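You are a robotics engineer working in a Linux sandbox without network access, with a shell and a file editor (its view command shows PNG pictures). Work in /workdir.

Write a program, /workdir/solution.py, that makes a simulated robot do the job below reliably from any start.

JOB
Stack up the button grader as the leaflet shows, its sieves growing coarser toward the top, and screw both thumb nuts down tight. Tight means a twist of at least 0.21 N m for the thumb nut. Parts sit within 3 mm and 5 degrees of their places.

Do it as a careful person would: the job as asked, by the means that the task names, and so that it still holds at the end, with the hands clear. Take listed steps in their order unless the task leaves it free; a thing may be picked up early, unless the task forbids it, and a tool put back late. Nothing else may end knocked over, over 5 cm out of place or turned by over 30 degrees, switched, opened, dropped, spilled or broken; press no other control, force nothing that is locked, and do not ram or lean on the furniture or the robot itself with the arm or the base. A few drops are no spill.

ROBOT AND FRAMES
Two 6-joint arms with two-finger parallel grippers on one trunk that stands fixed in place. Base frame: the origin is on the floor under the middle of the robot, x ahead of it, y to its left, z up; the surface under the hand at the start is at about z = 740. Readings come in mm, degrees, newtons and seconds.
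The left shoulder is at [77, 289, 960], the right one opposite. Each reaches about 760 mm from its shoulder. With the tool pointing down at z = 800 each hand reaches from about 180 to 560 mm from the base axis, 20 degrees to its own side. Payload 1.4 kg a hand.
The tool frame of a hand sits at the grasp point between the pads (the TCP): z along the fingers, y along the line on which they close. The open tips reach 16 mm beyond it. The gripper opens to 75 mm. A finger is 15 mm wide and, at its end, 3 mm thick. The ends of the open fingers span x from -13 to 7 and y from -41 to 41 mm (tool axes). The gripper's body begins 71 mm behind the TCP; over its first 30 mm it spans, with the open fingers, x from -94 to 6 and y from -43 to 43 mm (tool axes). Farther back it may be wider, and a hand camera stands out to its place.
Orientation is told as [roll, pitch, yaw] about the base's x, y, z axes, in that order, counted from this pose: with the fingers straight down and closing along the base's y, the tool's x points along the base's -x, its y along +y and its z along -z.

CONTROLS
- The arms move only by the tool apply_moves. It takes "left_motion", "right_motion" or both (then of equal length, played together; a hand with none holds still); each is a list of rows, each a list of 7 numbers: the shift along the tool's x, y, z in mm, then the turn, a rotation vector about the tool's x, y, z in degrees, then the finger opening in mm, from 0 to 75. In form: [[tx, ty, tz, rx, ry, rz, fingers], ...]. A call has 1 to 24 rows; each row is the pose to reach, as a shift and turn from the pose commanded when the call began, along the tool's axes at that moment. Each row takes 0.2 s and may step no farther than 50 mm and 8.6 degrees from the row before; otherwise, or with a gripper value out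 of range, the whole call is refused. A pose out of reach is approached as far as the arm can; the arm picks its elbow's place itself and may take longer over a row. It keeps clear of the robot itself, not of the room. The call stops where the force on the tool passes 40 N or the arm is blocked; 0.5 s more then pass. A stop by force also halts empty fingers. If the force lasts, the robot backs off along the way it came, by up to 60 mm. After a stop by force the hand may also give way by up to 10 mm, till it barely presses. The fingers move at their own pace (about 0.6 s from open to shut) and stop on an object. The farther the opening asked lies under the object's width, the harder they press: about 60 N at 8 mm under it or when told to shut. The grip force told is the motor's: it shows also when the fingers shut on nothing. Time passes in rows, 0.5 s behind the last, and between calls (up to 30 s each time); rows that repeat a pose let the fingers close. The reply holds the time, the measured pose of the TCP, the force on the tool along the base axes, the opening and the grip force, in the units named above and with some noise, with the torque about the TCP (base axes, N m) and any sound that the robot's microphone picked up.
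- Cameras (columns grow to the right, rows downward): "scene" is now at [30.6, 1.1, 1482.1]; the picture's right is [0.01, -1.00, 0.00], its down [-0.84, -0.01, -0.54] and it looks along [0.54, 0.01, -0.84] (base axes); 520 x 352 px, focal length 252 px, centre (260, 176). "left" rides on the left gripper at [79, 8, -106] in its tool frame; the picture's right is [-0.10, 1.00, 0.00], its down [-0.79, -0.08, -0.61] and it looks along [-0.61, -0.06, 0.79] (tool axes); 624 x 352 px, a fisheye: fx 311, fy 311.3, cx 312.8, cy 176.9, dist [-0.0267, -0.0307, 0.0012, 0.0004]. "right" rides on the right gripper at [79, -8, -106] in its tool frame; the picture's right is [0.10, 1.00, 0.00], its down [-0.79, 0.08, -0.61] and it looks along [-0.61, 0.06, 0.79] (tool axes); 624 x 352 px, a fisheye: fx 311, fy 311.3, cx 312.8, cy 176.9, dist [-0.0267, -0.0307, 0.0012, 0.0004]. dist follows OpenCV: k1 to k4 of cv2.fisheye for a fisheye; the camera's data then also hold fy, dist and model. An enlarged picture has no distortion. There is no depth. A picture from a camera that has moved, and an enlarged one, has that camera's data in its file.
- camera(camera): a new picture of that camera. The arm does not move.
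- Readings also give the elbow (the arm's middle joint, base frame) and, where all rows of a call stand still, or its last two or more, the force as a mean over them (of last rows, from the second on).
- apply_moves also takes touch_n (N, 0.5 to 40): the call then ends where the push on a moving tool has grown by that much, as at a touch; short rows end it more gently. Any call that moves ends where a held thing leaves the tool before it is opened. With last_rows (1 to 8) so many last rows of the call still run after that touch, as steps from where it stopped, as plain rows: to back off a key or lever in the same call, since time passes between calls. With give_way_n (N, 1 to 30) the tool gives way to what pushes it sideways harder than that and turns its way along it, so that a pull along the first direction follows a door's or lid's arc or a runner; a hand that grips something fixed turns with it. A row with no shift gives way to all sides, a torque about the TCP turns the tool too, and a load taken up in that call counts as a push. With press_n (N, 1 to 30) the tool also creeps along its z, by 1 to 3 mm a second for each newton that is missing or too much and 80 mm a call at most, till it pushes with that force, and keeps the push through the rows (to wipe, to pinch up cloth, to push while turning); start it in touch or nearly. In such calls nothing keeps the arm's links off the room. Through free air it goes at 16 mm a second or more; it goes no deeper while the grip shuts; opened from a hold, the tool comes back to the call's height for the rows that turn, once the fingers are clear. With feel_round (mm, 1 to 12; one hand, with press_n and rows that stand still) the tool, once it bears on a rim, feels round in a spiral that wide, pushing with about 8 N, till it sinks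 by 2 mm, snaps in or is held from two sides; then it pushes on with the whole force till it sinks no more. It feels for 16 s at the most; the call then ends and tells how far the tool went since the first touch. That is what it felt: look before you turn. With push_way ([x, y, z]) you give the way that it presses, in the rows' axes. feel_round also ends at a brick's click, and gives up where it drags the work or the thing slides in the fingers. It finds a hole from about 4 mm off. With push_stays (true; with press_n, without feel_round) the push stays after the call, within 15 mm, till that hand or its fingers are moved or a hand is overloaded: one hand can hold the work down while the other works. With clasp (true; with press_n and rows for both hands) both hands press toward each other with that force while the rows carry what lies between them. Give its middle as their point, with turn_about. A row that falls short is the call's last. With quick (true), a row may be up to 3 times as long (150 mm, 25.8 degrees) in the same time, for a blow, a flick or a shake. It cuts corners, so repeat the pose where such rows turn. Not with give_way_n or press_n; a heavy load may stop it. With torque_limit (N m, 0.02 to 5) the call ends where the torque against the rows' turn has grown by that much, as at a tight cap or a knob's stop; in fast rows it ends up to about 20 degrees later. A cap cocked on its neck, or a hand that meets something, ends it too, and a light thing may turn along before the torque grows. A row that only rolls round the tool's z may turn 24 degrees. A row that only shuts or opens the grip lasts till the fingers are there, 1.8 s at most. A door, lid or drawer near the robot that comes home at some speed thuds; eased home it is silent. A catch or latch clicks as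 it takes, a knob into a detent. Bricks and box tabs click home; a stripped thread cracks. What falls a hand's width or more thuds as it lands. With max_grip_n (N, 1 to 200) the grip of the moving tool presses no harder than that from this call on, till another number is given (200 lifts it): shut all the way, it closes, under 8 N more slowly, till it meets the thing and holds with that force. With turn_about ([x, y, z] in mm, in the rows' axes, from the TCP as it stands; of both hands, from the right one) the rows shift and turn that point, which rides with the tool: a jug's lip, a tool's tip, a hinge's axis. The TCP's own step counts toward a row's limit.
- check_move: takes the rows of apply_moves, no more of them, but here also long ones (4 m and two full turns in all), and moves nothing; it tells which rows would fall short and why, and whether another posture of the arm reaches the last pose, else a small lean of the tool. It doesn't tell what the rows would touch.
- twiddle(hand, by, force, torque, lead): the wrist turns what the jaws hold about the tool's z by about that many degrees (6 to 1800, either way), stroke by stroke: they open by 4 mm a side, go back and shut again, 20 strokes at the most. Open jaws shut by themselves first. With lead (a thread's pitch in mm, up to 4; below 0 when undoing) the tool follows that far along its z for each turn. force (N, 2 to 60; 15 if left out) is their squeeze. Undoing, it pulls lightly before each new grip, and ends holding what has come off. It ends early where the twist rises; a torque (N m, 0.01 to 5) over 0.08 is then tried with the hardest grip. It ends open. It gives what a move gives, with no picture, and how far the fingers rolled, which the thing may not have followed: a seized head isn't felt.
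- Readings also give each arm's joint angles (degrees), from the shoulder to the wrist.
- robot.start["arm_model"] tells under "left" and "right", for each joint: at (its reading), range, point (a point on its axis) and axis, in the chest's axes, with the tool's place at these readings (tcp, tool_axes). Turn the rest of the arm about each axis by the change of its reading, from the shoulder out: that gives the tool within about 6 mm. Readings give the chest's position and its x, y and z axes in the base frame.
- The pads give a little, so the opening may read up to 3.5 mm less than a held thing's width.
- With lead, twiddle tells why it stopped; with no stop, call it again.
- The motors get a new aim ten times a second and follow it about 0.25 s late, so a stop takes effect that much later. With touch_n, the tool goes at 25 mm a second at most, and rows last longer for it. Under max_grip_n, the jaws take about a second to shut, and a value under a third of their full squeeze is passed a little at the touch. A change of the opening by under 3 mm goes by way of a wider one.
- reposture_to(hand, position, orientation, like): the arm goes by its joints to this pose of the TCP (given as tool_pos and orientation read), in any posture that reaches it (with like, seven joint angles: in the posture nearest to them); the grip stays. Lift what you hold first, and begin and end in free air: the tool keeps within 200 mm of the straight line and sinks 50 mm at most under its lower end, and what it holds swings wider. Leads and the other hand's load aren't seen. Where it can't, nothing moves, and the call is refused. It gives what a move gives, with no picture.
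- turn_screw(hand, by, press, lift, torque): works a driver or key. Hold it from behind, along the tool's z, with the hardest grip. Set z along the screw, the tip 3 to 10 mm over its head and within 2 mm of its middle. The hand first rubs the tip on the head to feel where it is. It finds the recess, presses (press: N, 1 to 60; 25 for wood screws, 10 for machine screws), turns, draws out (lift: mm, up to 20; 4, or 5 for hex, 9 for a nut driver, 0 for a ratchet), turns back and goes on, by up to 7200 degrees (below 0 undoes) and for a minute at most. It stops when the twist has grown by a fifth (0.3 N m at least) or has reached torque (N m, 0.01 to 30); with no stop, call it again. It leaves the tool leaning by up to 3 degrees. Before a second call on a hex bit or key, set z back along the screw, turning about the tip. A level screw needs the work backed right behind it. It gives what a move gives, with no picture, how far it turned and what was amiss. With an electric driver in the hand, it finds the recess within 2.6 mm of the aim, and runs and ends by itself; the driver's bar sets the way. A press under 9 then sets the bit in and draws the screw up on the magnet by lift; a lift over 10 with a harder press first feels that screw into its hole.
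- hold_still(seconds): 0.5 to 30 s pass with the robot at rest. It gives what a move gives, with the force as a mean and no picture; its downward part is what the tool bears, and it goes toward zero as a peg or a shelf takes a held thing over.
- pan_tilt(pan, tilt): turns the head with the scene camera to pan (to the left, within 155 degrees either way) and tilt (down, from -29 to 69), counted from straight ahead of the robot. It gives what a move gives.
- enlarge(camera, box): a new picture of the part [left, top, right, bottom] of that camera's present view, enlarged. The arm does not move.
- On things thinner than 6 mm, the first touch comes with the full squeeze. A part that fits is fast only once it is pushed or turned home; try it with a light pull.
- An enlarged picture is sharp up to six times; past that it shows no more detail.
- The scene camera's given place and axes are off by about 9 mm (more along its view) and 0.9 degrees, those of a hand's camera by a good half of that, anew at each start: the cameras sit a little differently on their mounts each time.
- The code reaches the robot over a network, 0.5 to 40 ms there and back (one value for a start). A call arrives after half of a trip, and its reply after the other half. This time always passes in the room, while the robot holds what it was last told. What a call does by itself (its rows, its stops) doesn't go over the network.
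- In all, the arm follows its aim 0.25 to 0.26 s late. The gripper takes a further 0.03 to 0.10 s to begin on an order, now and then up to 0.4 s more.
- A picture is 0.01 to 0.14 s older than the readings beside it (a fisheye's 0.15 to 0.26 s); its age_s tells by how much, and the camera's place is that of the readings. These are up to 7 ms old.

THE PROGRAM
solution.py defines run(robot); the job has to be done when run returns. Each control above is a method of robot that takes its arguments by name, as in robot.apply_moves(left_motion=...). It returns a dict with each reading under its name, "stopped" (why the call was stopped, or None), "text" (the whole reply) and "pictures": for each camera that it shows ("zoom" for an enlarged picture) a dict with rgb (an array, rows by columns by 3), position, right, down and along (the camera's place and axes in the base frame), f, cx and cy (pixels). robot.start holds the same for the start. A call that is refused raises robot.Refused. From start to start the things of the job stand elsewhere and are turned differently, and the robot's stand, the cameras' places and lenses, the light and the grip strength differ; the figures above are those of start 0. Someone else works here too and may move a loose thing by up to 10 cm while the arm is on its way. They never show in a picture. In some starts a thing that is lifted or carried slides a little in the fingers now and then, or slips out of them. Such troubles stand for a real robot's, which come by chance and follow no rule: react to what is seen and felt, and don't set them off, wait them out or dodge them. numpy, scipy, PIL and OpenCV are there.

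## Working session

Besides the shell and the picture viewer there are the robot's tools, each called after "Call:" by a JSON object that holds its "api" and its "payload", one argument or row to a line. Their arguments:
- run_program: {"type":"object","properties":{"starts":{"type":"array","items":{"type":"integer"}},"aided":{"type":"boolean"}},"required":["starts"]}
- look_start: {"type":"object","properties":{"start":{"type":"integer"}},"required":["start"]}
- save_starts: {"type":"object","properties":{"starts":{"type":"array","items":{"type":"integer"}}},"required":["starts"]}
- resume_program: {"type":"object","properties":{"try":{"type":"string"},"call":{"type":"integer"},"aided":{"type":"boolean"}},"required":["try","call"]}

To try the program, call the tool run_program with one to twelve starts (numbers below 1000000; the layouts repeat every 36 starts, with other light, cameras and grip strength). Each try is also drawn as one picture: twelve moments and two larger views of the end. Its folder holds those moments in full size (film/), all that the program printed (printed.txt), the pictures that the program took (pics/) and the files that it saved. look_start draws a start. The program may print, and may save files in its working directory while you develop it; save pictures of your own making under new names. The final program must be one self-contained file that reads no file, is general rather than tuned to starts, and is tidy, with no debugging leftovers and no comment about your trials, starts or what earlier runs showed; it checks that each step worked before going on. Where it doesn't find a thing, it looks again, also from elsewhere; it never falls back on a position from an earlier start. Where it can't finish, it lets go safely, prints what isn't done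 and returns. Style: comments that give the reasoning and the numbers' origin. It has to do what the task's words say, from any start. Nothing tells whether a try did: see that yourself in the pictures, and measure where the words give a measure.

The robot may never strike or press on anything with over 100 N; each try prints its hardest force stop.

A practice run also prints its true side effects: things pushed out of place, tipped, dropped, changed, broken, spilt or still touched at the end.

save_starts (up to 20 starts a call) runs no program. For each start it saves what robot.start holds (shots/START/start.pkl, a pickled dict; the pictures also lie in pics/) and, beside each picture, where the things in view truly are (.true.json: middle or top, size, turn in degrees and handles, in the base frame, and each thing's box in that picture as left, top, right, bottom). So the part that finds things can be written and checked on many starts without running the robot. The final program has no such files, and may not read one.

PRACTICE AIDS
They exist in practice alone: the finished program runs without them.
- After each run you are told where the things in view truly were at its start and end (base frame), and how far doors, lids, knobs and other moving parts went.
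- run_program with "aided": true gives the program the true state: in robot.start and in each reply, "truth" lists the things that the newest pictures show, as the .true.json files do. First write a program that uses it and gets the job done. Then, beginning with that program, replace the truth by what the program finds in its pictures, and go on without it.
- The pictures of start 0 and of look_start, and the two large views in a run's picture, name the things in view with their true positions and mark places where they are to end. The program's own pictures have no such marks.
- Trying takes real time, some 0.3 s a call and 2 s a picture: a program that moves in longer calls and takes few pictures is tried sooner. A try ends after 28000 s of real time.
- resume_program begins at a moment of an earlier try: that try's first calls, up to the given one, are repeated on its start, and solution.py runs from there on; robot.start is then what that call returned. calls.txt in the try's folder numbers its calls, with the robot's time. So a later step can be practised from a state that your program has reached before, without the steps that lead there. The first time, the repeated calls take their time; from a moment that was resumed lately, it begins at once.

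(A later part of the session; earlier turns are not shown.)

```bash
cd /workdir; cat dev/src/10_geometry.py dev/src/20_belief.py
```

```text
"""Stack up the button grader as its leaflet shows and screw both thumb nuts down tight.

The parts fit within about a millimetre, while the arms' readings are off by ten times that
and their joints are soft and sticky. So the program rests on three things:

* one Kalman filter over the places of all parts and the errors of arms and cameras, fed by
  fitting the parts' outlines to the pictures (Belief, Eyes);
* a servo that leads each joint's command by that joint's friction (Arm);
* a planner that picks hand, grip and way for each part from a clearance model (Room).

Lengths are in mm, angles in degrees, forces in N. Poses are 4 x 4 matrices.
"""
import itertools
import math
from collections import namedtuple
from contextlib import contextmanager

import cv2
import numpy as np
from scipy.linalg import block_diag
from scipy.spatial import ConvexHull
from scipy.spatial.transform import Rotation

TABLE = 740.0                     # height of the table top, from the task
DOWN = np.diag([-1.0, 1.0, -1.0])  # the tool's axes at roll = pitch = yaw = 0, from the task


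class Trouble(Exception):
    """A step did not work; the text says what was seen or felt."""


# ---------------------------------------------------------------------------------- geometry

def pose(place=(0, 0, 0), axes=np.eye(3)):
    result = np.eye(4)
    result[:3, :3], result[:3, 3] = axes, place
    return result


def turn(vector):
    return cv2.Rodrigues(np.radians(np.asarray(vector, float)))[0]


def spin(angle):
    return pose(axes=turn([0, 0, angle]))


def nudge(step):
    """The pose for a shift and a rotation vector, six numbers in all."""
    return pose(step[:3], turn(step[3:]))


def inverse(poses):
    return np.linalg.inv(poses)


def gap(start, end):
    """Shift and rotation vector from one pose to another, in the axes they are given in."""
    swing = end[..., :3, :3] @ np.swapaxes(start[..., :3, :3], -1, -2)
    angles = Rotation.from_matrix(swing.reshape(-1, 3, 3)).as_rotvec(degrees=True)
    return np.concatenate([end[..., :3, 3] - start[..., :3, 3],
                           angles.reshape(swing.shape[:-1])], axis=-1)


def shifted(start, step):
    """The pose moved by a shift, and turned by a rotation vector, in the outer axes."""
    axes = turn(step[3:]) @ start[:3, :3] if len(step) > 3 else start[:3, :3]
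    return pose(start[:3, 3] + step[:3], axes)


def raised(poses, height):
    result = np.array(poses)
    result[..., 2, 3] += height
    return result


def carry(poses, points):
    return np.asarray(points) @ np.swapaxes(poses[..., :3, :3], -1, -2) + poses[..., None, :3, 3]


def length(vectors):
    return np.linalg.norm(vectors, axis=-1)


def unit(vectors):
    return vectors / (length(vectors)[..., None] + 1e-12)


def skew(vector):
    return np.cross(np.eye(3), vector)


def transfer(offset):
    """How a small move of a frame shows in a frame fixed to it, each in its own axes."""
    back = offset[:3, :3].T
    return np.block([[back, -np.radians(back @ skew(offset[:3, 3]))], [np.zeros((3, 3)), back]])


def aimed(heading, pitch):
    """Tool axes with the fingers leaning by pitch from straight down toward heading."""
    return turn([0, 0, heading]) @ turn([0, -pitch, 0]) @ DOWN


def yaw_of(place):
    return math.degrees(math.atan2(place[1, 0], place[0, 0]))


def tilt_of(place):
    return math.degrees(math.acos(min(1.0, place[2, 2])))


def levelled(place):
    """The same place and yaw, but standing upright on the table."""
    return pose([place[0, 3], place[1, 3], TABLE]) @ spin(yaw_of(place))


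class Tube:
    """An upright tube, or with no bore a cylinder, whose axis stands at x."""

    def __init__(self, bore, radius, bottom, top, x=0.0):
        self.bore, self.radius, self.bottom, self.top, self.x = bore, radius, bottom, top, x

    def pierced(self, points, rays, first, last, skin):
        """Which of the rays pass more than skin deep through it between first and last."""
        rise = np.where(abs(rays[:, 2]) < 1e-9, 1e-9, rays[:, 2])
        low = (self.bottom + skin - points[:, 2]) / rise
        high = (self.top - skin - points[:, 2]) / rise
        enter = np.maximum(np.minimum(low, high), first)
        leave = np.minimum(np.maximum(low, high), last)
        flat, along = points[:, :2] - [self.x, 0], rays[:, :2]
        nearest = np.clip(-(flat * along).sum(1) / ((along ** 2).sum(1) + 1e-12), enter, leave)
        near, *ends = (length(flat + t[:, None] * along) for t in (nearest, enter, leave))
        return ((enter <= leave) & (near < self.radius - skin)
                & (np.maximum(*ends) > self.bore + skin))

    def distance(self, points):
        radius = np.hypot(points[..., 0] - self.x, points[..., 1])
        side = np.maximum(radius - self.radius, self.bore - radius if self.bore else -np.inf)
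        end = np.maximum(points[..., 2] - self.top, self.bottom - points[..., 2])
        return np.where((side > 0) & (end > 0), np.hypot(side, end), np.maximum(side, end))


class Hull:
    """The convex solid around some corners."""

    def __init__(self, corners):
        planes = np.unique(ConvexHull(corners).equations.round(6), axis=0)
        self.normals, self.offsets = planes[:, :3].T, planes[:, 3]

    def pierced(self, points, rays, first, last, skin):
        slope = rays @ self.normals
        slope[abs(slope) < 1e-9] = 1e-9
        crossing = -(points @ self.normals + self.offsets + skin) / slope
        return (np.where(slope < 0, crossing, first).max(1).clip(first)
                <= np.where(slope > 0, crossing, last).min(1).clip(None, last))

    def distance(self, points):
        """Exact for a box, whose faces meet at right angles."""
        over = points @ self.normals + self.offsets
        return length(over.clip(0)) + over.max(-1).clip(None, 0)


def block(xs, ys, zs):
    return Hull(list(itertools.product(xs, ys, zs)))


def rectangle(x, y, z):
    corners = [(x, y, z), (-x, y, z), (-x, -y, z), (x, -y, z)]
    return list(zip(corners, corners[1:] + corners[:1]))


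def pierced(solids, points, rays, first, last, skin):
    return np.any([solid.pierced(points, rays, first, last, skin) for solid in solids], axis=0)


class Shape:
    """What a thing looks like and where it is solid, z counted from its underside.

    Its edges are rings (x, radius, z), the two flanks of upright walls (x, radius, bottom, top)
    and straight lines. Only the solids in `painted` show its colour: bare metal flanks mirror
    the table.
    """

    def __init__(self, colour, radius, height, solids, painted, rings=(), walls=(), lines=(),
                 handling=None):
        self.colour, self.radius, self.height, self.handling = colour, radius, height, handling
        self.solids, self.painted = solids, painted
        self.rings, self.walls, self.lines = rings, walls, lines

    def edges(self, eye, spacing):
        """Points along the edges as seen from eye, and the edges' directions there."""
        points, ways, lines = [], [], list(self.lines)
        for x, radius, z in self.rings:
            a = np.linspace(0, 2 * np.pi, int(2 * np.pi * radius / spacing) + 3, endpoint=False)
            points.append(np.c_[x + radius * np.cos(a), radius * np.sin(a), z + 0 * a])
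            ways.append(np.c_[-np.sin(a), np.cos(a), 0 * a])
        for x, radius, bottom, top in self.walls:
            toward = math.atan2(eye[1], eye[0] - x)
            spread = math.acos(min(1.0, radius / math.hypot(eye[0] - x, eye[1])))
            for a in (toward - spread, toward + spread):
                foot = x + radius * math.cos(a), radius * math.sin(a)
                lines.append(((*foot, bottom), (*foot, top)))
        for start, end in np.array(lines, float):
            count = int(length(end - start) / spacing) + 1
            points.append(start + (np.arange(count)[:, None] + 0.5) / count * (end - start))
            ways.append(np.tile(unit(end - start), (count, 1)))
        return np.vstack(points), np.vstack(ways)


# --------------------------------------------------------------------------------- the parts
# All sizes were measured by fitting these outlines to close pictures of the parts.

ROD_X, ROD_TOP = 67.0, 175.0
THREAD, CATCH = 1.25, 6.4   # the rods' pitch, and how far above its collar a nut's thread takes


# How a part is taken: beside its axis by `aside`, with the spot of the pads that lies `depth`
# beyond the TCP at `height`; it is `width` thick there and the fingers come down `play` wider.
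# It weighs `weight`, and meets its seat (a bore's rim or a rod's tip) `entry` above its place.
Handling = namedtuple('Handling', 'aside height depth width play squeeze weight entry')


def tray(colour, bare=False):
    """A sieve or the pan: a wall on a spigot that enters the bore below with 0.5 mm of play."""
    return Shape(colour, 50, 31,
                 [Tube(46.5, 50, 7, 30.2), Tube(47.5, 50, 7, 31), Tube(0, 46, 0, 7)],
                 [Tube(0, 50, 30.99, 31)] if bare else [Tube(0, 50, 7, 31), Tube(0, 46, 0, 7)],
                 rings=[(0, 50, 31), (0, 47.5, 31), (0, 46.5, 30), (0, 50, 7), (0, 46, 0)],
                 walls=[(0, 50, 7, 31)], handling=Handling(48, 22, 8, 3.5, 14, 40, 0.6, 7))


PLATE = block((-84.9, 84.9), (-57.4, 57.4), (2.8, 12.8))
RODS = [Tube(0, 4, 0, ROD_TOP, x) for x in (ROD_X, -ROD_X)]
BASE = Shape('green', 102, ROD_TOP, [PLATE, Tube(46.75, 51.8, 12.8, 20.6), *RODS], [PLATE],
             rings=[(0, 51.8, 20.6), (0, 46.75, 20.6), (ROD_X, 3.3, ROD_TOP),
                    (-ROD_X, 3.3, ROD_TOP)],
             walls=[(x, 3.95, 14, 172) for x in (ROD_X, -ROD_X)],
             lines=rectangle(84.9, 57.4, 12.8) + rectangle(84.9, 57.4, 2.8),
             handling=Handling(0, 98, 4, 8, 24, 30, 0, 0))      # only ever dragged, by a rod
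LID = Shape('white', 50, 35, [Tube(0, 50, 7, 10), Tube(0, 46, 0, 7), Tube(0, 8, 0, 34)],
            [Tube(0, 50, 7, 10)], rings=[(0, 50, 10), (0, 50, 7), (0, 46, 0)],
            walls=[(0, 8, 10, 33)],
            handling=Handling(0, 25, 7, 16, 20, 40, 0.6, 7))
BAR = Shape('grey', 85, 12, [block((-83, 83), (-16, 16), (0, 12))],
            [block((-83, 83), (-16, 16), (11.9, 12))],
            rings=[(0, 10, 12), (ROD_X, 5.4, 12), (-ROD_X, 5.4, 12)],
            lines=rectangle(83, 16, 12) + rectangle(83, 16, 0)
            + [((x, y, 0), (x, y, 12)) for x in (83, -83) for y in (16, -16)],
            handling=Handling(0, 7.5, 12, 32, 14, 50, 1.2, 31))
COLLAR = Shape('dark', 11, 10, [Tube(4.5, 11, 1, 9), Tube(5.3, 11, 0, 10)],
               [Tube(0, 11, 0.2, 9.8)],
               rings=[(0, 11, 9.8), (0, 11, 0.2), (0, 5.3, 10)], walls=[(0, 11, 0, 10)],
               handling=Handling(0, 7, 12, 22, 14, 25, 0.05, 19))
NUT_BODY = [Tube(0, 15.5, 9.4, 19.1), Tube(0, 13, 9.4, 21), Tube(0, 9.7, 0, 9.4)]
NUT = Shape('brass', 16, 21, NUT_BODY, NUT_BODY,
            rings=[(0, 13, 21), (0, 15.5, 19.1), (0, 15.5, 9.4), (0, 9.7, 0)],
            walls=[(0, 15.5, 9.4, 19.1), (0, 9.7, 0, 9.4)],
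            handling=Handling(0, 14.5, 8, 31, 14, 30, 0.4, 3))

# The leaflet's order, each part with the height at which its underside is set down. The
# sieves' labels read 11 (pink), 14 (teal), 17 (orange) and 20 mm (purple): coarser to the top.
STACK = [('catch pan', tray('grey', bare=True), 14), ('pink sieve', tray('pink'), 38),
         ('teal sieve', tray('teal'), 62), ('orange sieve', tray('orange'), 86),
         ('purple sieve', tray('purple'), 110), ('lid', LID, 134), ('clamp bar', BAR, 144.5),
         ('collar', COLLAR, 156.5), ('collar', COLLAR, 156.5),
         ('thumb nut', NUT, 166.5 + CATCH), ('thumb nut', NUT, 166.5 + CATCH)]


def gripper(width):
    """The fingers at an opening, in tool axes, from corners triangulated in hand pictures."""
    solids, lines = [], []
    for side in (1, -1):
        def corners(*points):
            return [(x, side * (width / 2 + y), z) for x, y, z in points]
        edge = corners((5.9, 0, 15.9), (5.9, 2.7, 15.9), (5.9, 7.6, -11.5), (6, 16.1, -31.6),
                       (6.8, 24.5, -53.6))
        tip = corners((-2.3, 0, 13), (-2.3, 2.5, 13))
        waist = corners((5.9, 0, -11.5), (-18, 0, -11.5), (-18, 5, -11.5)) + edge[2:3]
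        root = corners((7, 25, -66), (4, 3, -66), (-53, 0, -66), (-53, 15, -66))
        solids += [Hull(edge[:2] + tip + waist), Hull(edge[3:] + waist + root)]
        lines += zip(edge, edge[1:])
    carriage = block((-94, 10), (-70, 70), (-101, -62))
    return Shape('dark', 70, 0, solids + [carriage], solids, lines=lines)


# -------------------------------------------------------------------------------- the filter

class Belief:
    """Everything that is only roughly known, with one covariance over all its errors."""

    def __init__(self):
        self.items, self.cov = [], np.zeros((0, 0))

    def enrol(self, item, sigma):
        item.slots = slice(len(self.cov), len(self.cov) + len(sigma))
        self.cov = block_diag(self.cov, np.diag(np.square(sigma)))
        self.items.append(item)

    def save(self):
        return [item.value for item in self.items], self.cov.copy()

    def restore(self, saved, error=None):
        """Go back to a saved belief, corrected by error if one is given."""
        self.cov = saved[1].copy()
        for item, value in zip(self.items, saved[0]):
            item.value = value if error is None else item.corrected(value, error[item.slots])


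class Frame:
    """A pose relative to a parent; its error is a small move in its own axes."""

    def __init__(self, belief, parent, value, sigma):
        self.belief, self.parent, self.value = belief, parent, value
        belief.enrol(self, sigma)

    @staticmethod
    def corrected(value, error):
        return value @ nudge(error)

    def pose(self):
        return self.value if self.parent is None else self.parent.pose() @ self.value

    def jacobian(self):
        """How all errors of the belief move this frame."""
        if self.parent is None:
            result = np.zeros((6, len(self.belief.cov)))
        else:
            result = transfer(self.value) @ self.parent.jacobian()
        result[:, self.slots] += np.eye(6)
        return result

    def loosen(self, sigma, keep=1.0):
        """Become less sure by sigma, keeping only a share of the present error."""
        cov = self.belief.cov
        cov[self.slots] *= keep
        cov[:, self.slots] *= keep
        cov[self.slots, self.slots] += np.diag(np.square(sigma))

    def put(self, parent, value, sigma):
        self.parent, self.value = parent, value
        self.loosen(sigma, keep=0.0)


def loose(shift, angle):
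    return np.array([shift] * 3 + [angle] * 3, float)


def sliding(shift, angle):
    """The doubt about a thing that stands flat on something."""
    return np.array([shift, shift, 0.05, 0.03, 0.03, angle])


class Part(Frame):
    """A piece of the grader. Its parent is nothing (on the table), a hand or the base."""

    def __init__(self, belief, name, shape, level=0.0):
        super().__init__(belief, None, np.eye(4), np.zeros(6))
        self.name, self.shape, self.level = name, shape, level
        self.known = self.seated = False
```

```bash
cd /workdir; cat dev/src/30_eyes.py
```

```text
# ------------------------------------------------------------------------------------ seeing

# A pixel's tone is (log red/green, log blue/green, log brightness) less the same for the table's
# wood, which cancels each camera's cast and gain. In pictures of the parts, the hues of a paint
# lie along a short line: (one end, other end, radius, darkest, brightest). Black plastic has a
# second look where its flanks mirror the wood.
PAINTS = {'pink': [((0.42, 0.38), (0.8, 0.78), 0.16, -1.4, 0.4)],
          'purple': [((0, 0.5), (0, 0.92), 0.13, -1.4, 0.4)],
          'teal': [((-0.45, 0.02), (-1.35, 0.12), 0.11, -1.5, 0.3)],
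          'orange': [((0.2, -0.33), (0.33, -1.05), 0.14, -1.4, 0.5)],
          'brass': [((0.05, -0.45), (0.13, -0.85), 0.19, -1.4, 0.7)],
          'grey': [((-0.21, 0.25), (-0.18, 0.22), 0.09, -0.6, 0.8)],
          'white': [((-0.19, 0.23), (-0.15, 0.19), 0.09, -0.25, 0.8)],
          'green': [((-0.42, 0.2), (-0.21, 0.08), 0.08, -1.7, -0.15)],
          'dark': [((-0.19, 0.27), (-0.1, 0.14), 0.09, -3, -0.55),
                   ((-0.1, 0.14), (0, 0), 0.08, -3, -1.15)],
          'wood': [((-0.02, 0.02), (0.03, -0.03), 0.08, -0.6, 0.6)]}
GOOD_FIT = 0.5      # share of an outline on edges: true fits give about 0.8, false ones under 0.3
FIRM_FIT = 0.68     # the same for a held part, where any edge counts: 0.8 to 1, false ones 0.55
SIZE_DOUBT = 0.35
SLIDE = np.array([2.5, 0.4, 2.5, 0.8, 3, 0.8])      # between the pads, a part moves along them

# The table is mapped in cells of 2 mm over all that the hands can reach.
CELL = 2.0
GRID = np.stack(np.meshgrid(np.arange(160, 800, CELL), np.arange(-540, 540, CELL),
                            indexing='ij'), axis=-1)


def camera_pose(picture):
    left, _, right = np.linalg.svd(np.c_[picture['right'], picture['down'], picture['along']])
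    return pose(picture['position'], left @ right)


def sample(layer, pixels, blend=cv2.INTER_LINEAR, border=cv2.BORDER_REPLICATE):
    pixels = pixels.astype(np.float32)
    return cv2.remap(layer, pixels[..., 0], pixels[..., 1], blend, borderMode=border)


class Camera(Frame):
    def __init__(self, belief, name, picture, parent, value, sigma):
        super().__init__(belief, parent, value, sigma)
        self.name, self.wood = name, None
        self.focal, self.size = picture['f'], np.array(picture['rgb'].shape[1::-1])
        self.fisheye = picture.get('model') == 'fisheye'

    def box(self, points):
        """The part of the plain picture that holds the points, at most six times enlarged.

        A fisheye's comes back square, and coarse if it takes in the picture's outer sixths.
        """
        local = carry(inverse(self.pose()), points)
        off_axis = np.arctan2(length(local[:, :2]), local[:, 2]).clip(0, 1.2)
        radius = self.focal * (off_axis if self.fisheye else np.tan(off_axis))
        reach = self.size / [3 if self.fisheye else 2, 2]
        pixels = (unit(local[:, :2]) * radius[:, None]).clip(-reach, reach)
        half = np.maximum(np.ptp(pixels, axis=0), self.size / 6) / 2
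        half = np.minimum(half.max(), reach) if self.fisheye else half
        middle = ((pixels.min(0) + pixels.max(0)) / 2).clip(half - reach, reach - half)
        return np.r_[self.size / 2 + middle - half, self.size / 2 + middle + half].tolist()


class Sight:
    """One enlarged, and so undistorted, picture."""

    def __init__(self, picture, camera):
        self.camera, self.focal = camera, picture['f']
        self.centre = np.array([picture['cx'], picture['cy']]) - 0.5
        self.image = cv2.GaussianBlur(picture['rgb'].astype(np.float32), (0, 0), 0.8)
        self.size = np.array(self.image.shape[1::-1])
        log = np.log(self.image + 12)
        tone = np.dstack([log[..., 0] - log[..., 1], log[..., 2] - log[..., 1], log.mean(-1)])
        if camera.wood is None:
            camera.wood = self.find_wood(tone[::4, ::4].reshape(-1, 3))
        self.tone, self.layers = tone - camera.wood, {}

    @staticmethod
    def find_wood(tones):
        """Close in on the commonest tone near that of pale wood under white light."""
        wood = np.float32([0.2, -0.28, 4.9])
        for radius in (0.2, 0.14, 0.1, 0.07):
            near = (length(tones[:, :2] - wood[:2]) < radius) & (tones[:, 2] > 4.2)
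            if near.mean() > 0.05:
                wood = np.median(tones[near], axis=0)
                wood[2] = np.quantile(tones[near, 2], 0.75)     # some of it lies in shadow
        return wood

    def painted(self, colour):
        """From 0 to 1, how well each pixel matches a paint."""
        if colour not in self.layers:
            layer, light = np.float32(0), self.tone[..., 2]
            for start, end, radius, darkest, brightest in PAINTS[colour]:
                hue, line = self.tone[..., :2] - np.float32(start), np.float32(end) - start
                along = np.clip(hue @ line / (line @ line), 0, 1)
                match = np.minimum(1.5 - length(hue - along[..., None] * line) / radius,
                                   1 + np.minimum(light - darkest, brightest - light) / 0.2)
                layer = np.maximum(layer, match.clip(0, 1))
            self.layers[colour] = np.float32(layer)
        return self.layers[colour]

    def pixels(self, local):
        return self.centre + self.focal * local[..., :2] / np.maximum(local[..., 2:], 1e-3)

    def from_above(self, colour, height):
        """A paint's matches laid out on the table's grid, for things of that height."""
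        points = np.dstack([GRID, np.full(GRID.shape[:2], TABLE + height)])
        pixels = self.pixels(carry(inverse(self.camera.pose()), points)).clip(-9, 2000)
        return sample(self.painted(colour), pixels, border=cv2.BORDER_CONSTANT)


class Outline:
    """Where a picture should show a thing's edges, and how they move with the thing."""

    def __init__(self, sight, thing, scene):
        self.sight, self.thing, shape = sight, thing, thing.shape
        self.held = isinstance(thing.parent, Gripper)
        place = thing.pose()
        self.seen = inverse(sight.camera.pose()) @ place
        eye = inverse(self.seen)[:3, 3]
        self.scale = sight.focal / length(eye)                  # pixels to the mm
        self.fine = max(2, round(0.7 * self.scale))             # flutes and bevels are that big
        points, ways = shape.edges(eye, max(9 / self.scale, 1.0))
        rays = eye - points
        side = unit(np.cross(ways, rays))
        outward = (pierced(shape.painted, points - 0.3 * side, rays, -9, 9, 0).astype(int)
                   - pierced(shape.painted, points + 0.3 * side, rays, -9, 9, 0))
        side[outward < 0] *= -1
        local = carry(self.seen, points)
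        pixels = sight.pixels(local)
        keep = (local[:, 2] > 30) & ((pixels > 3) & (pixels < sight.size - 4)).all(1)
        keep &= ~pierced(shape.solids, points, rays, 0, 1, 0.25)
        for other, other_place in scene:
            if other is not thing and keep.any():
                keep[keep] = ~self.hidden(points[keep], eye, other, inverse(other_place) @ place)
        self.border = outward[keep] != 0                        # paint on one side only
        self.in_view = self.border.sum() / max(1, (outward != 0).sum())
        across = (side[keep] @ self.seen[:3, :3].T)[:, :2]
        self.pixels, self.normals = pixels[keep], unit(across)
        gain = sight.focal / (local[keep, 2] * length(across))
        # Columns: the thing's six moves, then a swelling of its border by glare and blur.
        self.slopes = np.c_[gain[:, None] * side[keep],
                            gain[:, None] * np.radians(np.cross(points, side))[keep], self.border]

    @staticmethod
    def hidden(points, eye, other, into):
        points, eye = carry(into, points), carry(into, [eye])[0]
        rays, shape = eye - points, other.shape
        if isinstance(other, Part):
            if not Tube(0, shape.radius, 0, shape.height).pierced(points, rays, 0, 1, 0).any():
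                return np.zeros(len(points), bool)
            return pierced(shape.solids, points, rays, 0, 1, 0.25)
        return pierced(shape.solids, points, rays, 0, 1, -1.5)  # fingers are known less well

    def scan(self, reach):
        """Across each point in half pixels: the steps, the paint, the slope and its peaks."""
        steps = np.arange(-reach - 3, reach + 3.01, 0.5)
        lines = self.pixels[:, None] + steps[:, None] * self.normals[:, None]
        tones = sample(self.sight.image, lines, cv2.INTER_CUBIC)
        slope = length(tones[:, 7:-3] - tones[:, 3:-7]) / 2
        middle = slope[:, 1:-1]
        peak = (middle >= slope[:, :-2]) & (middle > slope[:, 2:]) & (middle > 1.5)
        return (steps[6:-6], sample(self.sight.painted(self.thing.shape.colour), lines), slope,
                peak * middle / (middle + 5))

    def likeliest_move(self, sigma):
        """The move that brings most points onto edges of any colour, and what share it gains.

        Random moves are tried, then ever smaller changes to the best of them.
        """
        steps, _, _, peaks = self.scan(50)
        near = np.max([np.roll(peaks, k, 1) * math.exp(-(k / self.fine / 1.5) ** 2)
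                       for k in range(-3 * self.fine, 3 * self.fine + 1)], axis=0)

        def merit(moves):
            index = (2 * (moves @ self.slopes[:, :6].T - steps[0])).round().clip(0, len(steps) - 1)
            return (near[np.arange(len(near)), index.astype(int)].mean(1)
                    - 0.004 * ((moves / sigma) ** 2).sum(1))
        dice, best = np.random.default_rng(0), np.zeros((30, 6))
        for share in (1, 0.4, 0.2, 0.1, 0.05):
            moves = np.r_[best, best.repeat(100, 0) + share * sigma * dice.normal(size=(3000, 6))]
            best = moves[np.argsort(-merit(moves))[:30]]
        return best[0], -np.diff(merit(best[0] * [[1], [0]]))[0]

    def search(self, reach):
        """Find the picture's edge near each point: its offset and how much to trust it.

        From far off only a step out of the thing's paint counts; from close by any edge does.
        """
        steps, paint, slope, peaks = self.scan(reach)
        step_out = np.clip(paint[:, 1:-11] - paint[:, 11:-1], 0, 1)
        close = reach <= self.fine + 1
        strength = peaks * np.where(self.border[:, None] & (not self.held),
                                    step_out + 0.15 * close, 0.4 * close)
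        rows = np.arange(len(peaks))
        best = (strength * np.exp(-(steps / reach) ** 2)).argmax(1)
        before, top, after = (slope[rows, best + k] for k in range(3))
        self.trust = strength[rows, best]
        self.offsets = steps[best] + np.clip(
            0.25 * (before - after) / np.minimum(before - 2 * top + after, -1e-6), -0.5, 0.5)
        self.inside = paint[:, :paint.shape[1] // 2].max(1)

    def score(self):
        """The share of the border that lies on an edge with the right paint inside."""
        if not self.border.any():
            return 0.0
        self.search(self.fine)
        hit = (self.trust > 0) & (abs(self.offsets) < 0.7 * self.fine)
        return hit.mean() if self.held else (hit & (self.inside > 0.25))[self.border].mean()

    def contrast(self, reach):
        """For every shift of up to reach quarter-size pixels: paint inside less paint outside."""
        small = cv2.resize(self.sight.painted(self.thing.shape.colour), None, fx=0.25, fy=0.25,
                           interpolation=cv2.INTER_AREA)
        small = np.pad(small, reach + 4, mode='edge')
        total = np.zeros((2 * reach + 1,) * 2)
        for sign in (1, -1):
            spots = (self.pixels - sign * 7 * self.normals)[self.border]
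            for x, y in ((spots + 0.5) // 4 + 4).astype(int):
                total += sign * small[y:y + 2 * reach + 1, x:x + 2 * reach + 1]
        return total


class Eyes:
    """Takes pictures and corrects the belief by them."""

    def __init__(self, robot, belief, parts):
        self.robot, self.belief, self.parts = robot, belief, parts
        self.grippers, self.table, self.clear = [], None, None

    def shoot(self, camera, points):
        reply = self.robot.enlarge(camera=camera.name, box=camera.box(points))
        return Sight(reply['pictures']['zoom'], camera)

    @staticmethod
    def around(parts, margin):
        """The corners of a box about each part."""
        corners = []
        for part in parts:
            x, y = part.shape.radius + margin, (16 if part.shape is BAR else 0) + margin
            y = y if part.shape is BAR else x
            corners.append(carry(part.pose(), list(itertools.product(
                (-x, x), (-y, y), (-margin / 2, part.shape.height + margin / 2)))))
        return np.vstack(corners)

    def outlines(self, sight, things):
        scene = [(other, other.pose()) for other in self.parts if other.known]
        scene += [(hand, hand.pose()) for hand in self.grippers]
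        return [Outline(sight, thing, scene) for thing in things]

    def doubt(self, sight, outlines):
        """How the belief's errors move each thing before the camera, and the covariance of that.

        To it comes what no belief explains: shapes true to a tenth of a millimetre, borders that
        swell or shrink by some tenths of a pixel, and so a doubt in the distance that size tells.
        """
        camera, links, noises = sight.camera.jacobian(), [], []
        for line in outlines:
            links += [line.thing.jacobian() - transfer(line.seen) @ camera, 0 * camera[:1]]
            depth = np.r_[inverse(line.seen)[:3, 3] * SIZE_DOUBT / line.thing.shape.radius, 0, 0, 0]
            noises += [np.diag(loose(0.08, 0.1) ** 2) + np.outer(depth, depth),
                       0.4 ** 2 + (0.12 * line.scale) ** 2]
        link = np.vstack(links)
        return link, link @ self.belief.cov @ link.T + block_diag(*noises)

    def absorb(self, sight, things, guess=None):
        """An iterated Kalman update by the things' edges; gives each thing's score.

        With a guess at the first thing's error, only the edges close to that guess count.
        """
        belief, unsure = self.belief, 1.0
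        saved, error = belief.save(), np.zeros(len(self.belief.cov))
        if guess is not None:
            error[things[0].slots], unsure = guess, 0.0
            belief.restore(saved, error)
        for round_ in range(10):
            outlines = [line for line in self.outlines(sight, things) if line.border.any()]
            if not outlines:
                belief.restore(saved)
                return dict.fromkeys(things, 0.0)
            link, spread = self.doubt(sight, outlines)
            slopes = block_diag(*(line.slopes for line in outlines))
            owner = np.repeat(np.arange(len(outlines)), [len(line.pixels) for line in outlines])
            blur = np.sqrt(((slopes @ spread) * slopes).sum(1))
            blur = np.array([np.quantile(blur[owner == k], 0.9) for k in range(len(outlines))])
            fine = np.array([line.fine for line in outlines])
            reach = np.maximum(fine, np.clip(3 * blur, 3, 30) * unsure).round()
            if unsure == 1 and round_ == 0 and blur.min() > 5:
                # Too unsure to tell edges apart: first slide all outlines together.
                cells = int(min(3.5 * blur.max(), 160) / 4)
                total = sum(line.contrast(cells) for line in outlines)
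                slide = 4 * (np.array(np.unravel_index(total.argmax(), total.shape))[::-1] - cells)
                offsets = np.concatenate([line.normals @ slide for line in outlines])
                trust, reach = np.ones(len(offsets)), np.full(len(outlines), 200.0)
            else:
                for line, far in zip(outlines, reach):
                    line.search(far)
                offsets = np.concatenate([line.offsets for line in outlines])
                trust = np.concatenate([line.trust for line in outlines])
                unsure *= 0.64
            prior, moves = -link @ error, np.zeros(len(spread))
            for narrow in (1.2, 0.6, 0.36, 0.24, 0.2):      # outliers count less and less
                miss = (offsets - slopes @ moves) / np.maximum(0.8, narrow * reach[owner])
                weight = trust / (1 + miss ** 2) ** 2 / np.clip(0.15 * reach[owner], 0.5, 8) ** 2
                facts = slopes.T @ (weight[:, None] * slopes)
                blend = np.linalg.inv(np.eye(len(spread)) + facts @ spread)
                pull = blend @ (slopes.T @ (weight * offsets) - facts @ prior)
                moves = prior + spread @ pull
            error = saved[1] @ link.T @ pull
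            belief.restore(saved, error)
            if round_ >= 2 and (reach == fine).all() and abs(slopes @ moves).mean() < 0.3:
                break
        cov = belief.cov - belief.cov @ link.T @ blend @ facts @ link @ belief.cov
        belief.cov = (cov + cov.T) / 2
        return {line.thing: line.score() for line in self.outlines(sight, things)}

    def recover(self, sight, part):
        """Fit a part afresh that is not quite where it should be; keep the fit if it is good."""
        saved = self.belief.save()
        for shift, angle in ((3, 3), (12, 8)):
            part.loosen(sliding(shift, angle) if part.parent is None else loose(shift / 2, angle))
            if self.absorb(sight, [part])[part] >= GOOD_FIT:
                return True
            self.belief.restore(saved)
        return False

    def follow(self, sight, line):
        """Fit a held part, which may have slid. Its colour is no guide, as metal mirrors."""
        part, saved, fits = line.thing, self.belief.save(), []
        for sigma in (SLIDE, SLIDE / 2, 2 * SLIDE):
            move, gain = line.likeliest_move(sigma)
            part.loosen(SLIDE / 20 + abs(move) * (gain > 0.1))
            fits.append((self.absorb(sight, [part], move)[part], self.belief.save()))
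            self.belief.restore(saved)
            if fits[-1][0] > 0.85:
                break
        score, fit = max(fits, key=lambda fit: fit[0])
        if score >= FIRM_FIT:
            self.belief.restore(fit)
        return score >= FIRM_FIT

    def study(self, sight, wanted=()):
        """Fit all that a picture shows well enough; gives the parts that fitted."""
        shown = {line.thing: line for line in
                 self.outlines(sight, [part for part in self.parts if part.known])
                 if line.border.sum() >= 10 and (line.in_view > 0.2 or line.thing in wanted)}
        held = [part for part, line in shown.items() if line.held and self.follow(sight, line)]
        shown = {part: line for part, line in shown.items() if not line.held}
        things, saved = list(shown), self.belief.save()
        scores = self.absorb(sight, things)
        fitted = [thing for thing in things if scores[thing] >= GOOD_FIT]
        if len(fitted) < len(things):
            self.belief.restore(saved)
            self.absorb(sight, fitted)
        for part, line in shown.items():
            if not (part in fitted or part.seated) and (part in wanted or line.in_view > 0.6):
                if self.recover(sight, part):
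                    fitted.append(part)
                elif part.parent is None and line.in_view > 0.6:
                    line.search(3)
                    part.known = line.inside[line.border].mean() > 0.3    # else it has gone
        return held + fitted

    def map_table(self, sights):
        """Mark the bare wood, and as the table all that the largest stretch of it spans."""
        wood = np.max([sight.from_above('wood', 0) for sight in sights], axis=0)
        self.clear = cv2.blur(wood, (3, 3)) > 0.4
        broad = cv2.morphologyEx(np.uint8(self.clear), cv2.MORPH_OPEN, np.ones((9, 9)))
        _, labels, sizes, _ = cv2.connectedComponentsWithStats(broad)
        if len(sizes) < 2:
            raise Trouble('the table is not to be seen')
        spots = cv2.findNonZero(np.uint8(labels == 1 + sizes[1:, cv2.CC_STAT_AREA].argmax()))
        self.table = cv2.fillConvexPoly(0 * broad, cv2.convexHull(spots), 1) > 0

    @staticmethod
    def stencil(part, yaw):
        """A part's painted top and a strip around it, as weights on the table's grid."""
        span = np.arange(-62, 63) * CELL
        spots = np.stack(np.meshgrid(span, span, indexing='ij'), -1)
        out = footprint(part, spin(yaw), spots)
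        rim = 8 if 'sieve' in part.name else 99                 # the wood shows through a mesh
        inner, outer = (out < 0) & (out > -rim), (out > 6) & (out < 16)
        return np.float32(inner / inner.sum() - outer / outer.sum())

    def candidates(self, part, sights):
        """The likeliest places for a part that no known part takes up, best first."""
        shape = part.shape
        height = {BASE: 13, LID: 10, NUT: 17}.get(shape, shape.height)

        def layer(colour, z):
            return np.max([sight.from_above(colour, z) for sight in sights], axis=0)
        paint = layer(shape.colour, height)
        yaws = range(0, 180, 10) if shape in (BASE, BAR) else [0]
        match = np.array([cv2.filter2D(paint, -1, self.stencil(part, yaw)) for yaw in yaws])
        match *= cv2.dilate(np.uint8(self.table), np.ones((21, 21)))    # may overhang the edge
        if shape is LID:        # its black knob tells it from the pan
            match = (match + np.minimum(match, cv2.blur(layer('dark', 24), (7, 7)))) / 2
        for other in self.parts:
            if other.known and other.pose()[2, 3] < TABLE + 5:
                match[:, footprint(other) < min(shape.radius, 16) - 6] = 0
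        for _ in range(4):
            k, i, j = np.unravel_index(match.argmax(), match.shape)
            if match[k, i, j] < 0.15:
                return
            yield pose([*GRID[i, j], TABLE]) @ spin(yaws[k])
            match[:, length(GRID - GRID[i, j]) < 25] = 0

    def find(self, part, sights):
        """Try the likely places of a part, each in a close picture of its own."""
        saved = self.belief.save()
        for place in self.candidates(part, sights):
            if place[:3, 0] @ part.pose()[:3, 0] < 0:       # keep the base's two rods apart
                place = place @ spin(180)
            part.put(None, place, sliding(6, 6))
            sight = self.shoot(sights[0].camera, self.around([part], 25))
            if self.absorb(sight, [part])[part] >= GOOD_FIT:
                part.known = True
                return
            self.belief.restore(saved)


def footprint(part, place=None, points=GRID, spread=False):
    """How far spots on the table lie outside a part's ground plan.

    With spread the plan takes in what the part hides from the scene camera, some 0.6 of its
    height behind it.
    """
    place = part.pose() if place is None else place
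    if spread:
        behind = 0.6 * min(part.shape.height, 35) * unit(place[:2, 3])
        return np.minimum(footprint(part, place, points), footprint(part, place, points - behind))
    local = (points - place[:2, 3]) @ place[:2, :2]
    if part.shape in (BASE, BAR):
        over = abs(local) - ([85, 57.5] if part.shape is BASE else [83, 16])
        return length(over.clip(0)) + over.max(-1).clip(None, 0)
    return length(local) - part.shape.radius
```

```bash
cd /workdir; cat dev/src/40_arm.py
```

```text
# ---------------------------------------------------------------------------------- the arms

JOINTS = [0, 1, 3, 4, 5, 6]     # of the seven readings, the third is no joint
# Measured per joint, shoulder to wrist, in degrees: how far the command must lead before the
# joint gives, how much a stop scatters, half the play between motor and link, and the droop for
# each 100 mm of lever that the gripper's weight has. The stiffness is in N m a degree.
FRICTION = np.array([0.22, 1.05, 0.5, 0.5, 0.52, 0.38])
SCATTER = np.array([0.06, 0.2, 0.33, 0.3, 0.13, 0.12])
PLAY = np.array([0.15, 0.04, 0.025, 0.06, 0.08, 0.04])
DROOP = np.array([0, 0.14, -0.1, 0.5, 0.8, 0])
STIFFNESS = np.radians([80, 80, 80, 5, 5, 5])
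EASY = np.array([0, 30, 90, 30, 90, 0.0])       # mid-range posture, elbow up


class Chain:
    """The arm as its readings have it, for many postures at once."""

    def __init__(self, model, chest):
        self.axes = unit(np.array(model['axis'])[JOINTS])
        self.points = np.array(model['point'])[JOINTS] + chest
        self.zero, self.limits = np.array(model['at'])[JOINTS], np.array(model['range'])[JOINTS].T
        left, _, right = np.linalg.svd(np.array(model['tool_axes']).T)
        self.tool = pose(np.add(model['tcp'], chest), left @ right)
        self.screws = np.zeros((6, 4, 4))
        for screw, axis, point in zip(self.screws, self.axes, self.points):
            screw[:3, :3], screw[:3, 3] = skew(axis), np.cross(point, axis)

    def forward(self, angles):
        """The tool's pose, and how it shifts and turns for a degree of each joint."""
        swing = np.radians(angles - self.zero)[..., None, None]
        steps = (np.eye(4) + np.sin(swing) * self.screws
                 + (1 - np.cos(swing)) * (self.screws @ self.screws))
        for k in range(1, 6):
            steps[..., k, :, :] = steps[..., k - 1, :, :] @ steps[..., k, :, :]
        tool = steps[..., 5, :, :] @ self.tool
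        axes = (steps[..., :3, :3] @ self.axes[..., None])[..., 0]
        arms = tool[..., None, :3, 3] - carry(steps, self.points[:, None])[..., 0, :]
        return tool, np.swapaxes(np.concatenate([np.radians(np.cross(axes, arms)), axes], -1),
                                 -1, -2)

    def solve(self, goals, seed=None):
        """Joint angles for each pose by damped Newton steps; NaN where there are none."""
        angles = np.tile(EASY if seed is None else seed, (len(goals), 1))
        if seed is None:
            wrist = carry(goals, [[-44, 0, -168]])[:, 0] - self.points[0]
            angles[:, 0] = self.axes[0, 2] * np.degrees(np.arctan2(wrist[:, 1], wrist[:, 0]))
        busy = np.arange(len(goals))
        for _ in range(30):
            tool, slopes = self.forward(angles[busy])
            miss, back = gap(tool, goals[busy]), np.swapaxes(slopes, 1, 2)
            step = np.linalg.solve(back @ slopes + 1e-3 * np.eye(6), back @ miss[..., None])[..., 0]
            step *= np.minimum(1, 20 / (abs(step).max(1, keepdims=True) + 1e-9))
            # Under 16 degrees the elbow would flip over.
            angles[busy] = np.maximum(angles[busy] + step, [-400, -400, 16, -400, 1, -400])
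            busy = busy[abs(miss).max(1) > 2e-3]
            if not len(busy):
                break
        angles[busy] = np.nan
        return angles

    def strain(self, angles):
        """A cost for postures near the joints' ends, a straight elbow or a folded wrist."""
        room = np.minimum(angles - self.limits[0], self.limits[1] - angles).min(-1)
        room = np.minimum(room, angles[..., 2] - 24)
        cost = (np.exp((12 - room.clip(0)) / 6) + ((angles[..., 4] - 90) / 55) ** 4
                + ((angles[..., 4] - 90) / 80) ** 2)
        return np.where(room > 6, cost, np.inf)


class Links:
    """The true end of an arm: its base sits askew, and its joints are offset, loose and droop.

    The spreads are those found by comparing hand pictures of the table with the readings.
    """

    def __init__(self, belief, chain):
        self.chain, self.shoulder = chain, pose(chain.points[0])
        self.root = Frame(belief, None, self.shoulder @ nudge([0, 0, -2, 0, -0.9, 0]),
                          [9, 9, 3, 0.35, 0.5, 0.35])
        self.value = np.r_[np.zeros(6), PLAY, DROOP]
        belief.enrol(self, np.r_[0.8, 0.8, 0.8, 2.2, 2.2, 2.2, 0.01 + PLAY / 3,
                                 0, 0.1, 0.2, 0.35, 0.2, 0])
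        self.motors, self.slack = chain.zero.copy(), np.zeros(6)

    @staticmethod
    def corrected(value, error):
        return value + error

    def play(self):
        return np.maximum(self.value[6:12], 0.005)

    def follow(self, motors):
        """A motor that turns back first crosses the play: slack runs from -1 to 1."""
        self.slack = np.clip(self.slack + (motors - self.motors) / self.play(), -1, 1)
        self.motors = motors

    def levers(self, angles):
        """The lever of the gripper's weight on each joint, in 100 mm."""
        tool, slopes = self.chain.forward(angles)
        weight = (tool[..., :3, :3] @ [-44, 0, -110])[..., None]
        rise = (np.degrees(slopes[..., 2, :]) + slopes[..., 3, :] * weight[..., 1, :]
                - slopes[..., 4, :] * weight[..., 0, :])
        return -rise / 100

    def bend(self, angles):
        return self.value[:6] + self.value[12:] * self.levers(angles)

    def angles(self):
        return self.motors + self.bend(self.motors) - self.value[6:12] * self.slack

    def footing(self):
        return self.root.pose() @ inverse(self.shoulder)

    def pose(self):
        return self.footing() @ self.chain.forward(self.angles())[0]

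    def jacobian(self):
        tool, slopes = self.chain.forward(self.angles())
        slopes = np.kron(np.eye(2), tool[:3, :3].T) @ slopes
        result = transfer(inverse(self.shoulder) @ tool) @ self.root.jacobian()
        result[:, self.slots] += np.c_[slopes, -slopes * self.slack,
                                       slopes * self.levers(self.motors)]
        return result


def tool_reading(reply, name):
    axes = Rotation.from_euler('xyz', reply[name + '_orientation'], degrees=True).as_matrix()
    return pose(reply[name + '_tool_pos'], axes @ DOWN)


def line_between(start, end, pace):
    """Poses on a straight way, at most pace mm apart, that ease in at the end."""
    step = gap(start, end)
    far = max(length(step[:3]), 4 * length(step[3:]))       # 4 mm count as much as a degree
    marks, stride = [far], 2.0
    while marks[-1] > stride + 1:
        marks.append(marks[-1] - stride)
        stride = min(pace, 2.5 * stride)
    return [shifted(start, step * mark / (far + 1e-9)) for mark in reversed(marks)]


class Gripper(Frame):
    """The fingers. As a parent, it holds a part."""

    shape = gripper(75.0)


class Arm:
    """One arm with its gripper and camera. Goals are true poses of the fingers."""

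    WANDER = loose(0.5, 0.1)    # what the model of Links leaves unexplained between postures
    LEAD_DOUBT = np.array([np.diag(pair) ** 2 for pair in zip(SCATTER / 2, FRICTION / 8)])

    def __init__(self, robot, belief, name):
        self.robot, self.name, self.side = robot, name, 1 if name == 'left' else -1
        start = robot.start
        self.chain = Chain(start['arm_model'][name], start['chest position'])
        self.links = Links(belief, self.chain)
        self.wander = Frame(belief, self.links, np.eye(4), self.WANDER)
        self.hand = Gripper(belief, self.wander, np.eye(4), loose(0.7, 0.25))
        self.command, picture = tool_reading(start, name), start['pictures'][name]
        self.camera = Camera(belief, name, picture, self.wander,
                             inverse(self.command) @ camera_pose(picture),
                             [3.5, 3.5, 6.5, 0.4, 0.4, 0.4])
        self.opening, self.width, self.held, self.way_out = 75.0, 75.0, None, None
        # A joint that last moved one way needs the lead middle + way * friction to go on. Both
        # change with the posture, so a small filter for each joint learns them as it moves.
        self.way, self.lead = np.ones(6), np.c_[[0, -0.15, -0.2, 0, 0, 0], FRICTION]
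        self.lead_cov = self.LEAD_DOUBT.copy()
        self.berth, self.parked = pose([230, 470 * self.side, 990], aimed(40 * self.side, 0)), False

    def pose(self):
        return self.hand.pose()

    def call(self, control, **arguments):
        reply = getattr(self.robot, control)(**arguments)
        # The pose is read more finely than the joint angles, so they are worked out from it.
        motors = np.array(reply[self.name + '_joint angles'])[JOINTS]
        exact = self.chain.solve(tool_reading(reply, self.name)[None], motors)[0]
        motors = exact if abs(exact - motors).max() < 0.5 else motors
        travel = length(motors - self.links.motors)
        self.links.follow(motors)
        keep = math.exp(-travel / 40)
        self.wander.value = nudge(keep * gap(np.eye(4), self.wander.value))
        self.wander.loosen(self.WANDER * math.sqrt(1.01 - keep ** 2), keep)
        self.lead_cov += (self.LEAD_DOUBT - self.lead_cov) * min(travel / 300, 1)
        width = reply[self.name + '_width']
        if abs(width - self.width) > 0.4:
            self.hand.shape = gripper(max(width, 0.0))
        self.width, self.reply = width, reply
        return reply

    def reposture(self, goal, like):
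        """Go by the joints to a pose as read. After it the commanded pose is known for sure."""
        angles = Rotation.from_matrix(goal[:3, :3] @ DOWN).as_euler('xyz', degrees=True)
        before = self.links.motors
        self.call('reposture_to', hand=self.name, position=goal[:3, 3].tolist(),
                  orientation=angles.tolist(), like=np.insert(like, 2, 0).tolist())
        moved = self.links.motors - before
        self.command, self.way = goal, np.where(abs(moved) > SCATTER, np.sign(moved), self.way)

    def play_rows(self, aims, **limits):
        """Send commanded poses, in as many rows and calls as it takes."""
        self.parked, commands = False, [self.command]
        for aim in aims:
            last, step = commands[-1], gap(commands[-1], aim)
            count = int(max(length(step[:3]) / 45, length(step[3:]) / 8)) + 1    # a row's limits
            commands += [shifted(last, step * k / count) for k in range(1, count + 1)]
        for first in range(1, len(commands), 24):
            batch = np.array(commands[first:first + 24])
            rows = np.c_[gap(np.eye(4), inverse(self.command) @ batch), [self.opening] * len(batch)]
            reply = self.call('apply_moves', **{self.name + '_motion': rows.tolist()}, **limits)
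            self.command = batch[-1]
            if reply['stopped'] or 'out of reach' in reply['text']:
                self.command = tool_reading(reply, self.name)
                try:
                    self.reposture(self.command, self.links.motors)
                except self.robot.Refused:
                    pass
                raise Trouble(f"the {self.name} arm stopped: {reply['stopped'] or 'out of reach'}")

    def grip(self, opening, force=None):
        self.opening = float(opening)
        self.play_rows(self.command[None], **({'max_grip_n': force} if force else {}))

    def spans(self, width):
        """Whether the fingers are shut on something that thick; the pads give by up to 3.5 mm."""
        return self.opening == 0 and max(0.8, width - 4) < self.width < width + 2

    def take(self, name, width, squeeze):
        self.grip(0, squeeze)
        if not self.spans(width):
            raise Trouble(f'the fingers closed to {self.width} mm on the {name}')

    def angles_for(self, goals):
        tip = inverse(self.wander.value @ self.hand.value)
        return self.chain.solve(inverse(self.links.footing()) @ np.array(goals) @ tip)

    def poses_for(self, angles):
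        tip = self.wander.value @ self.hand.value
        return self.links.footing() @ self.chain.forward(angles)[0] @ tip

    def give(self, angles, force, torque):
        """How far the joints yield when the hand bears its load and pushes through its middle."""
        tool, slopes = self.chain.forward(angles)
        force, middle = np.array(force, float), np.zeros(3)
        if self.held:
            force[2] += self.held.shape.handling.weight
            middle = carry(self.held.value, [[0, 0, self.held.shape.height / 2]])[0]
        moment = np.cross(tool[..., :3, :3] @ middle, force) / 1000 + [0, 0, torque]
        return (np.degrees(force @ slopes[..., :3, :]) / 1000
                + (moment[..., None] * slopes[..., 3:, :]).sum(-2)) / STIFFNESS

    def drive(self, path, force=(0, 0, 0), torque=0.0, free=True):
        """Follow true poses, one a row. Only moves through free air teach about the friction."""
        angles = self.angles_for(path)
        if not np.isfinite(angles).all():
            raise Trouble(f'a pose is out of the {self.name} arm\'s reach')
        anchor, ways = self.links.angles(), []
        for posture in angles:
            change = posture - anchor
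            self.way = np.where(change * self.way < -SCATTER / 3, -self.way, self.way)
            pressing = change * self.way > 0
            anchor = np.where(pressing, posture, anchor)
            ways.append(self.way)
        give = self.give(angles, force, torque)
        aims = (angles - self.links.bend(angles) + give + self.lead[:, 0]
                + np.array(ways) * (self.lead[:, 1] + self.links.play()))
        aims = aims.clip(self.chain.limits[0] + 0.5, self.chain.limits[1] - 0.5)
        before = self.links.motors
        self.play_rows(self.chain.forward(aims)[0])
        if free:
            sliding = pressing & (abs(self.links.motors - before) > 2 * SCATTER)
            self.learn(aims[-1] - give[-1] - self.links.motors, sliding)

    def learn(self, leads, sliding):
        for k in np.flatnonzero(sliding):
            row, cov = np.array([1, self.way[k]]), self.lead_cov[k]
            gain = cov @ row / (row @ cov @ row + SCATTER[k] ** 2)
            self.lead[k] += gain * np.clip(leads[k] - row @ self.lead[k], -1, 1)
            self.lead_cov[k] = cov - np.outer(gain, row @ cov)

    def go(self, goal, pace=15.0, **how):
        self.drive(line_between(self.pose(), goal, pace), **how)

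    def sink(self, goal, height, **how):
        """Straight down to a goal from that high above it, slowly enough to get in line first."""
        self.drive([raised(goal, lift) for lift in np.linspace(height, 0, int(height / 3) + 2)],
                   **how)

    def land(self, goal, height, within):
        """Every stop scatters by about a millimetre, and more where joints have just turned back.

        So a stop that misses is not corrected on the spot: the hand comes down anew.
        """
        for attempt in range(3):
            if attempt:
                self.go(raised(goal, height + 4))
            self.sink(goal, height)
            miss = gap(self.pose(), goal)
            NOTE('    landed', miss)
            if length(miss[:3] * [1, 1, 0.5]) < within * (1 + attempt / 4):
                return

    def leave(self):
        """Go back up the way that the hand came down, at first straight up."""
        if self.way_out is not None:
            start, top = self.pose(), self.way_out
            clear = raised(start, np.clip(top[2, 3] - start[2, 3], 0, 26))
            self.way_out = None
            self.drive([*line_between(clear, start, 10)[-2::-1], *line_between(clear, top, 20)])

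    def park(self):
        """Beside the table, where the arm hides nothing from the scene camera."""
        self.reposture(self.berth, self.chain.solve(self.berth[None])[0])
        self.parked = True
```

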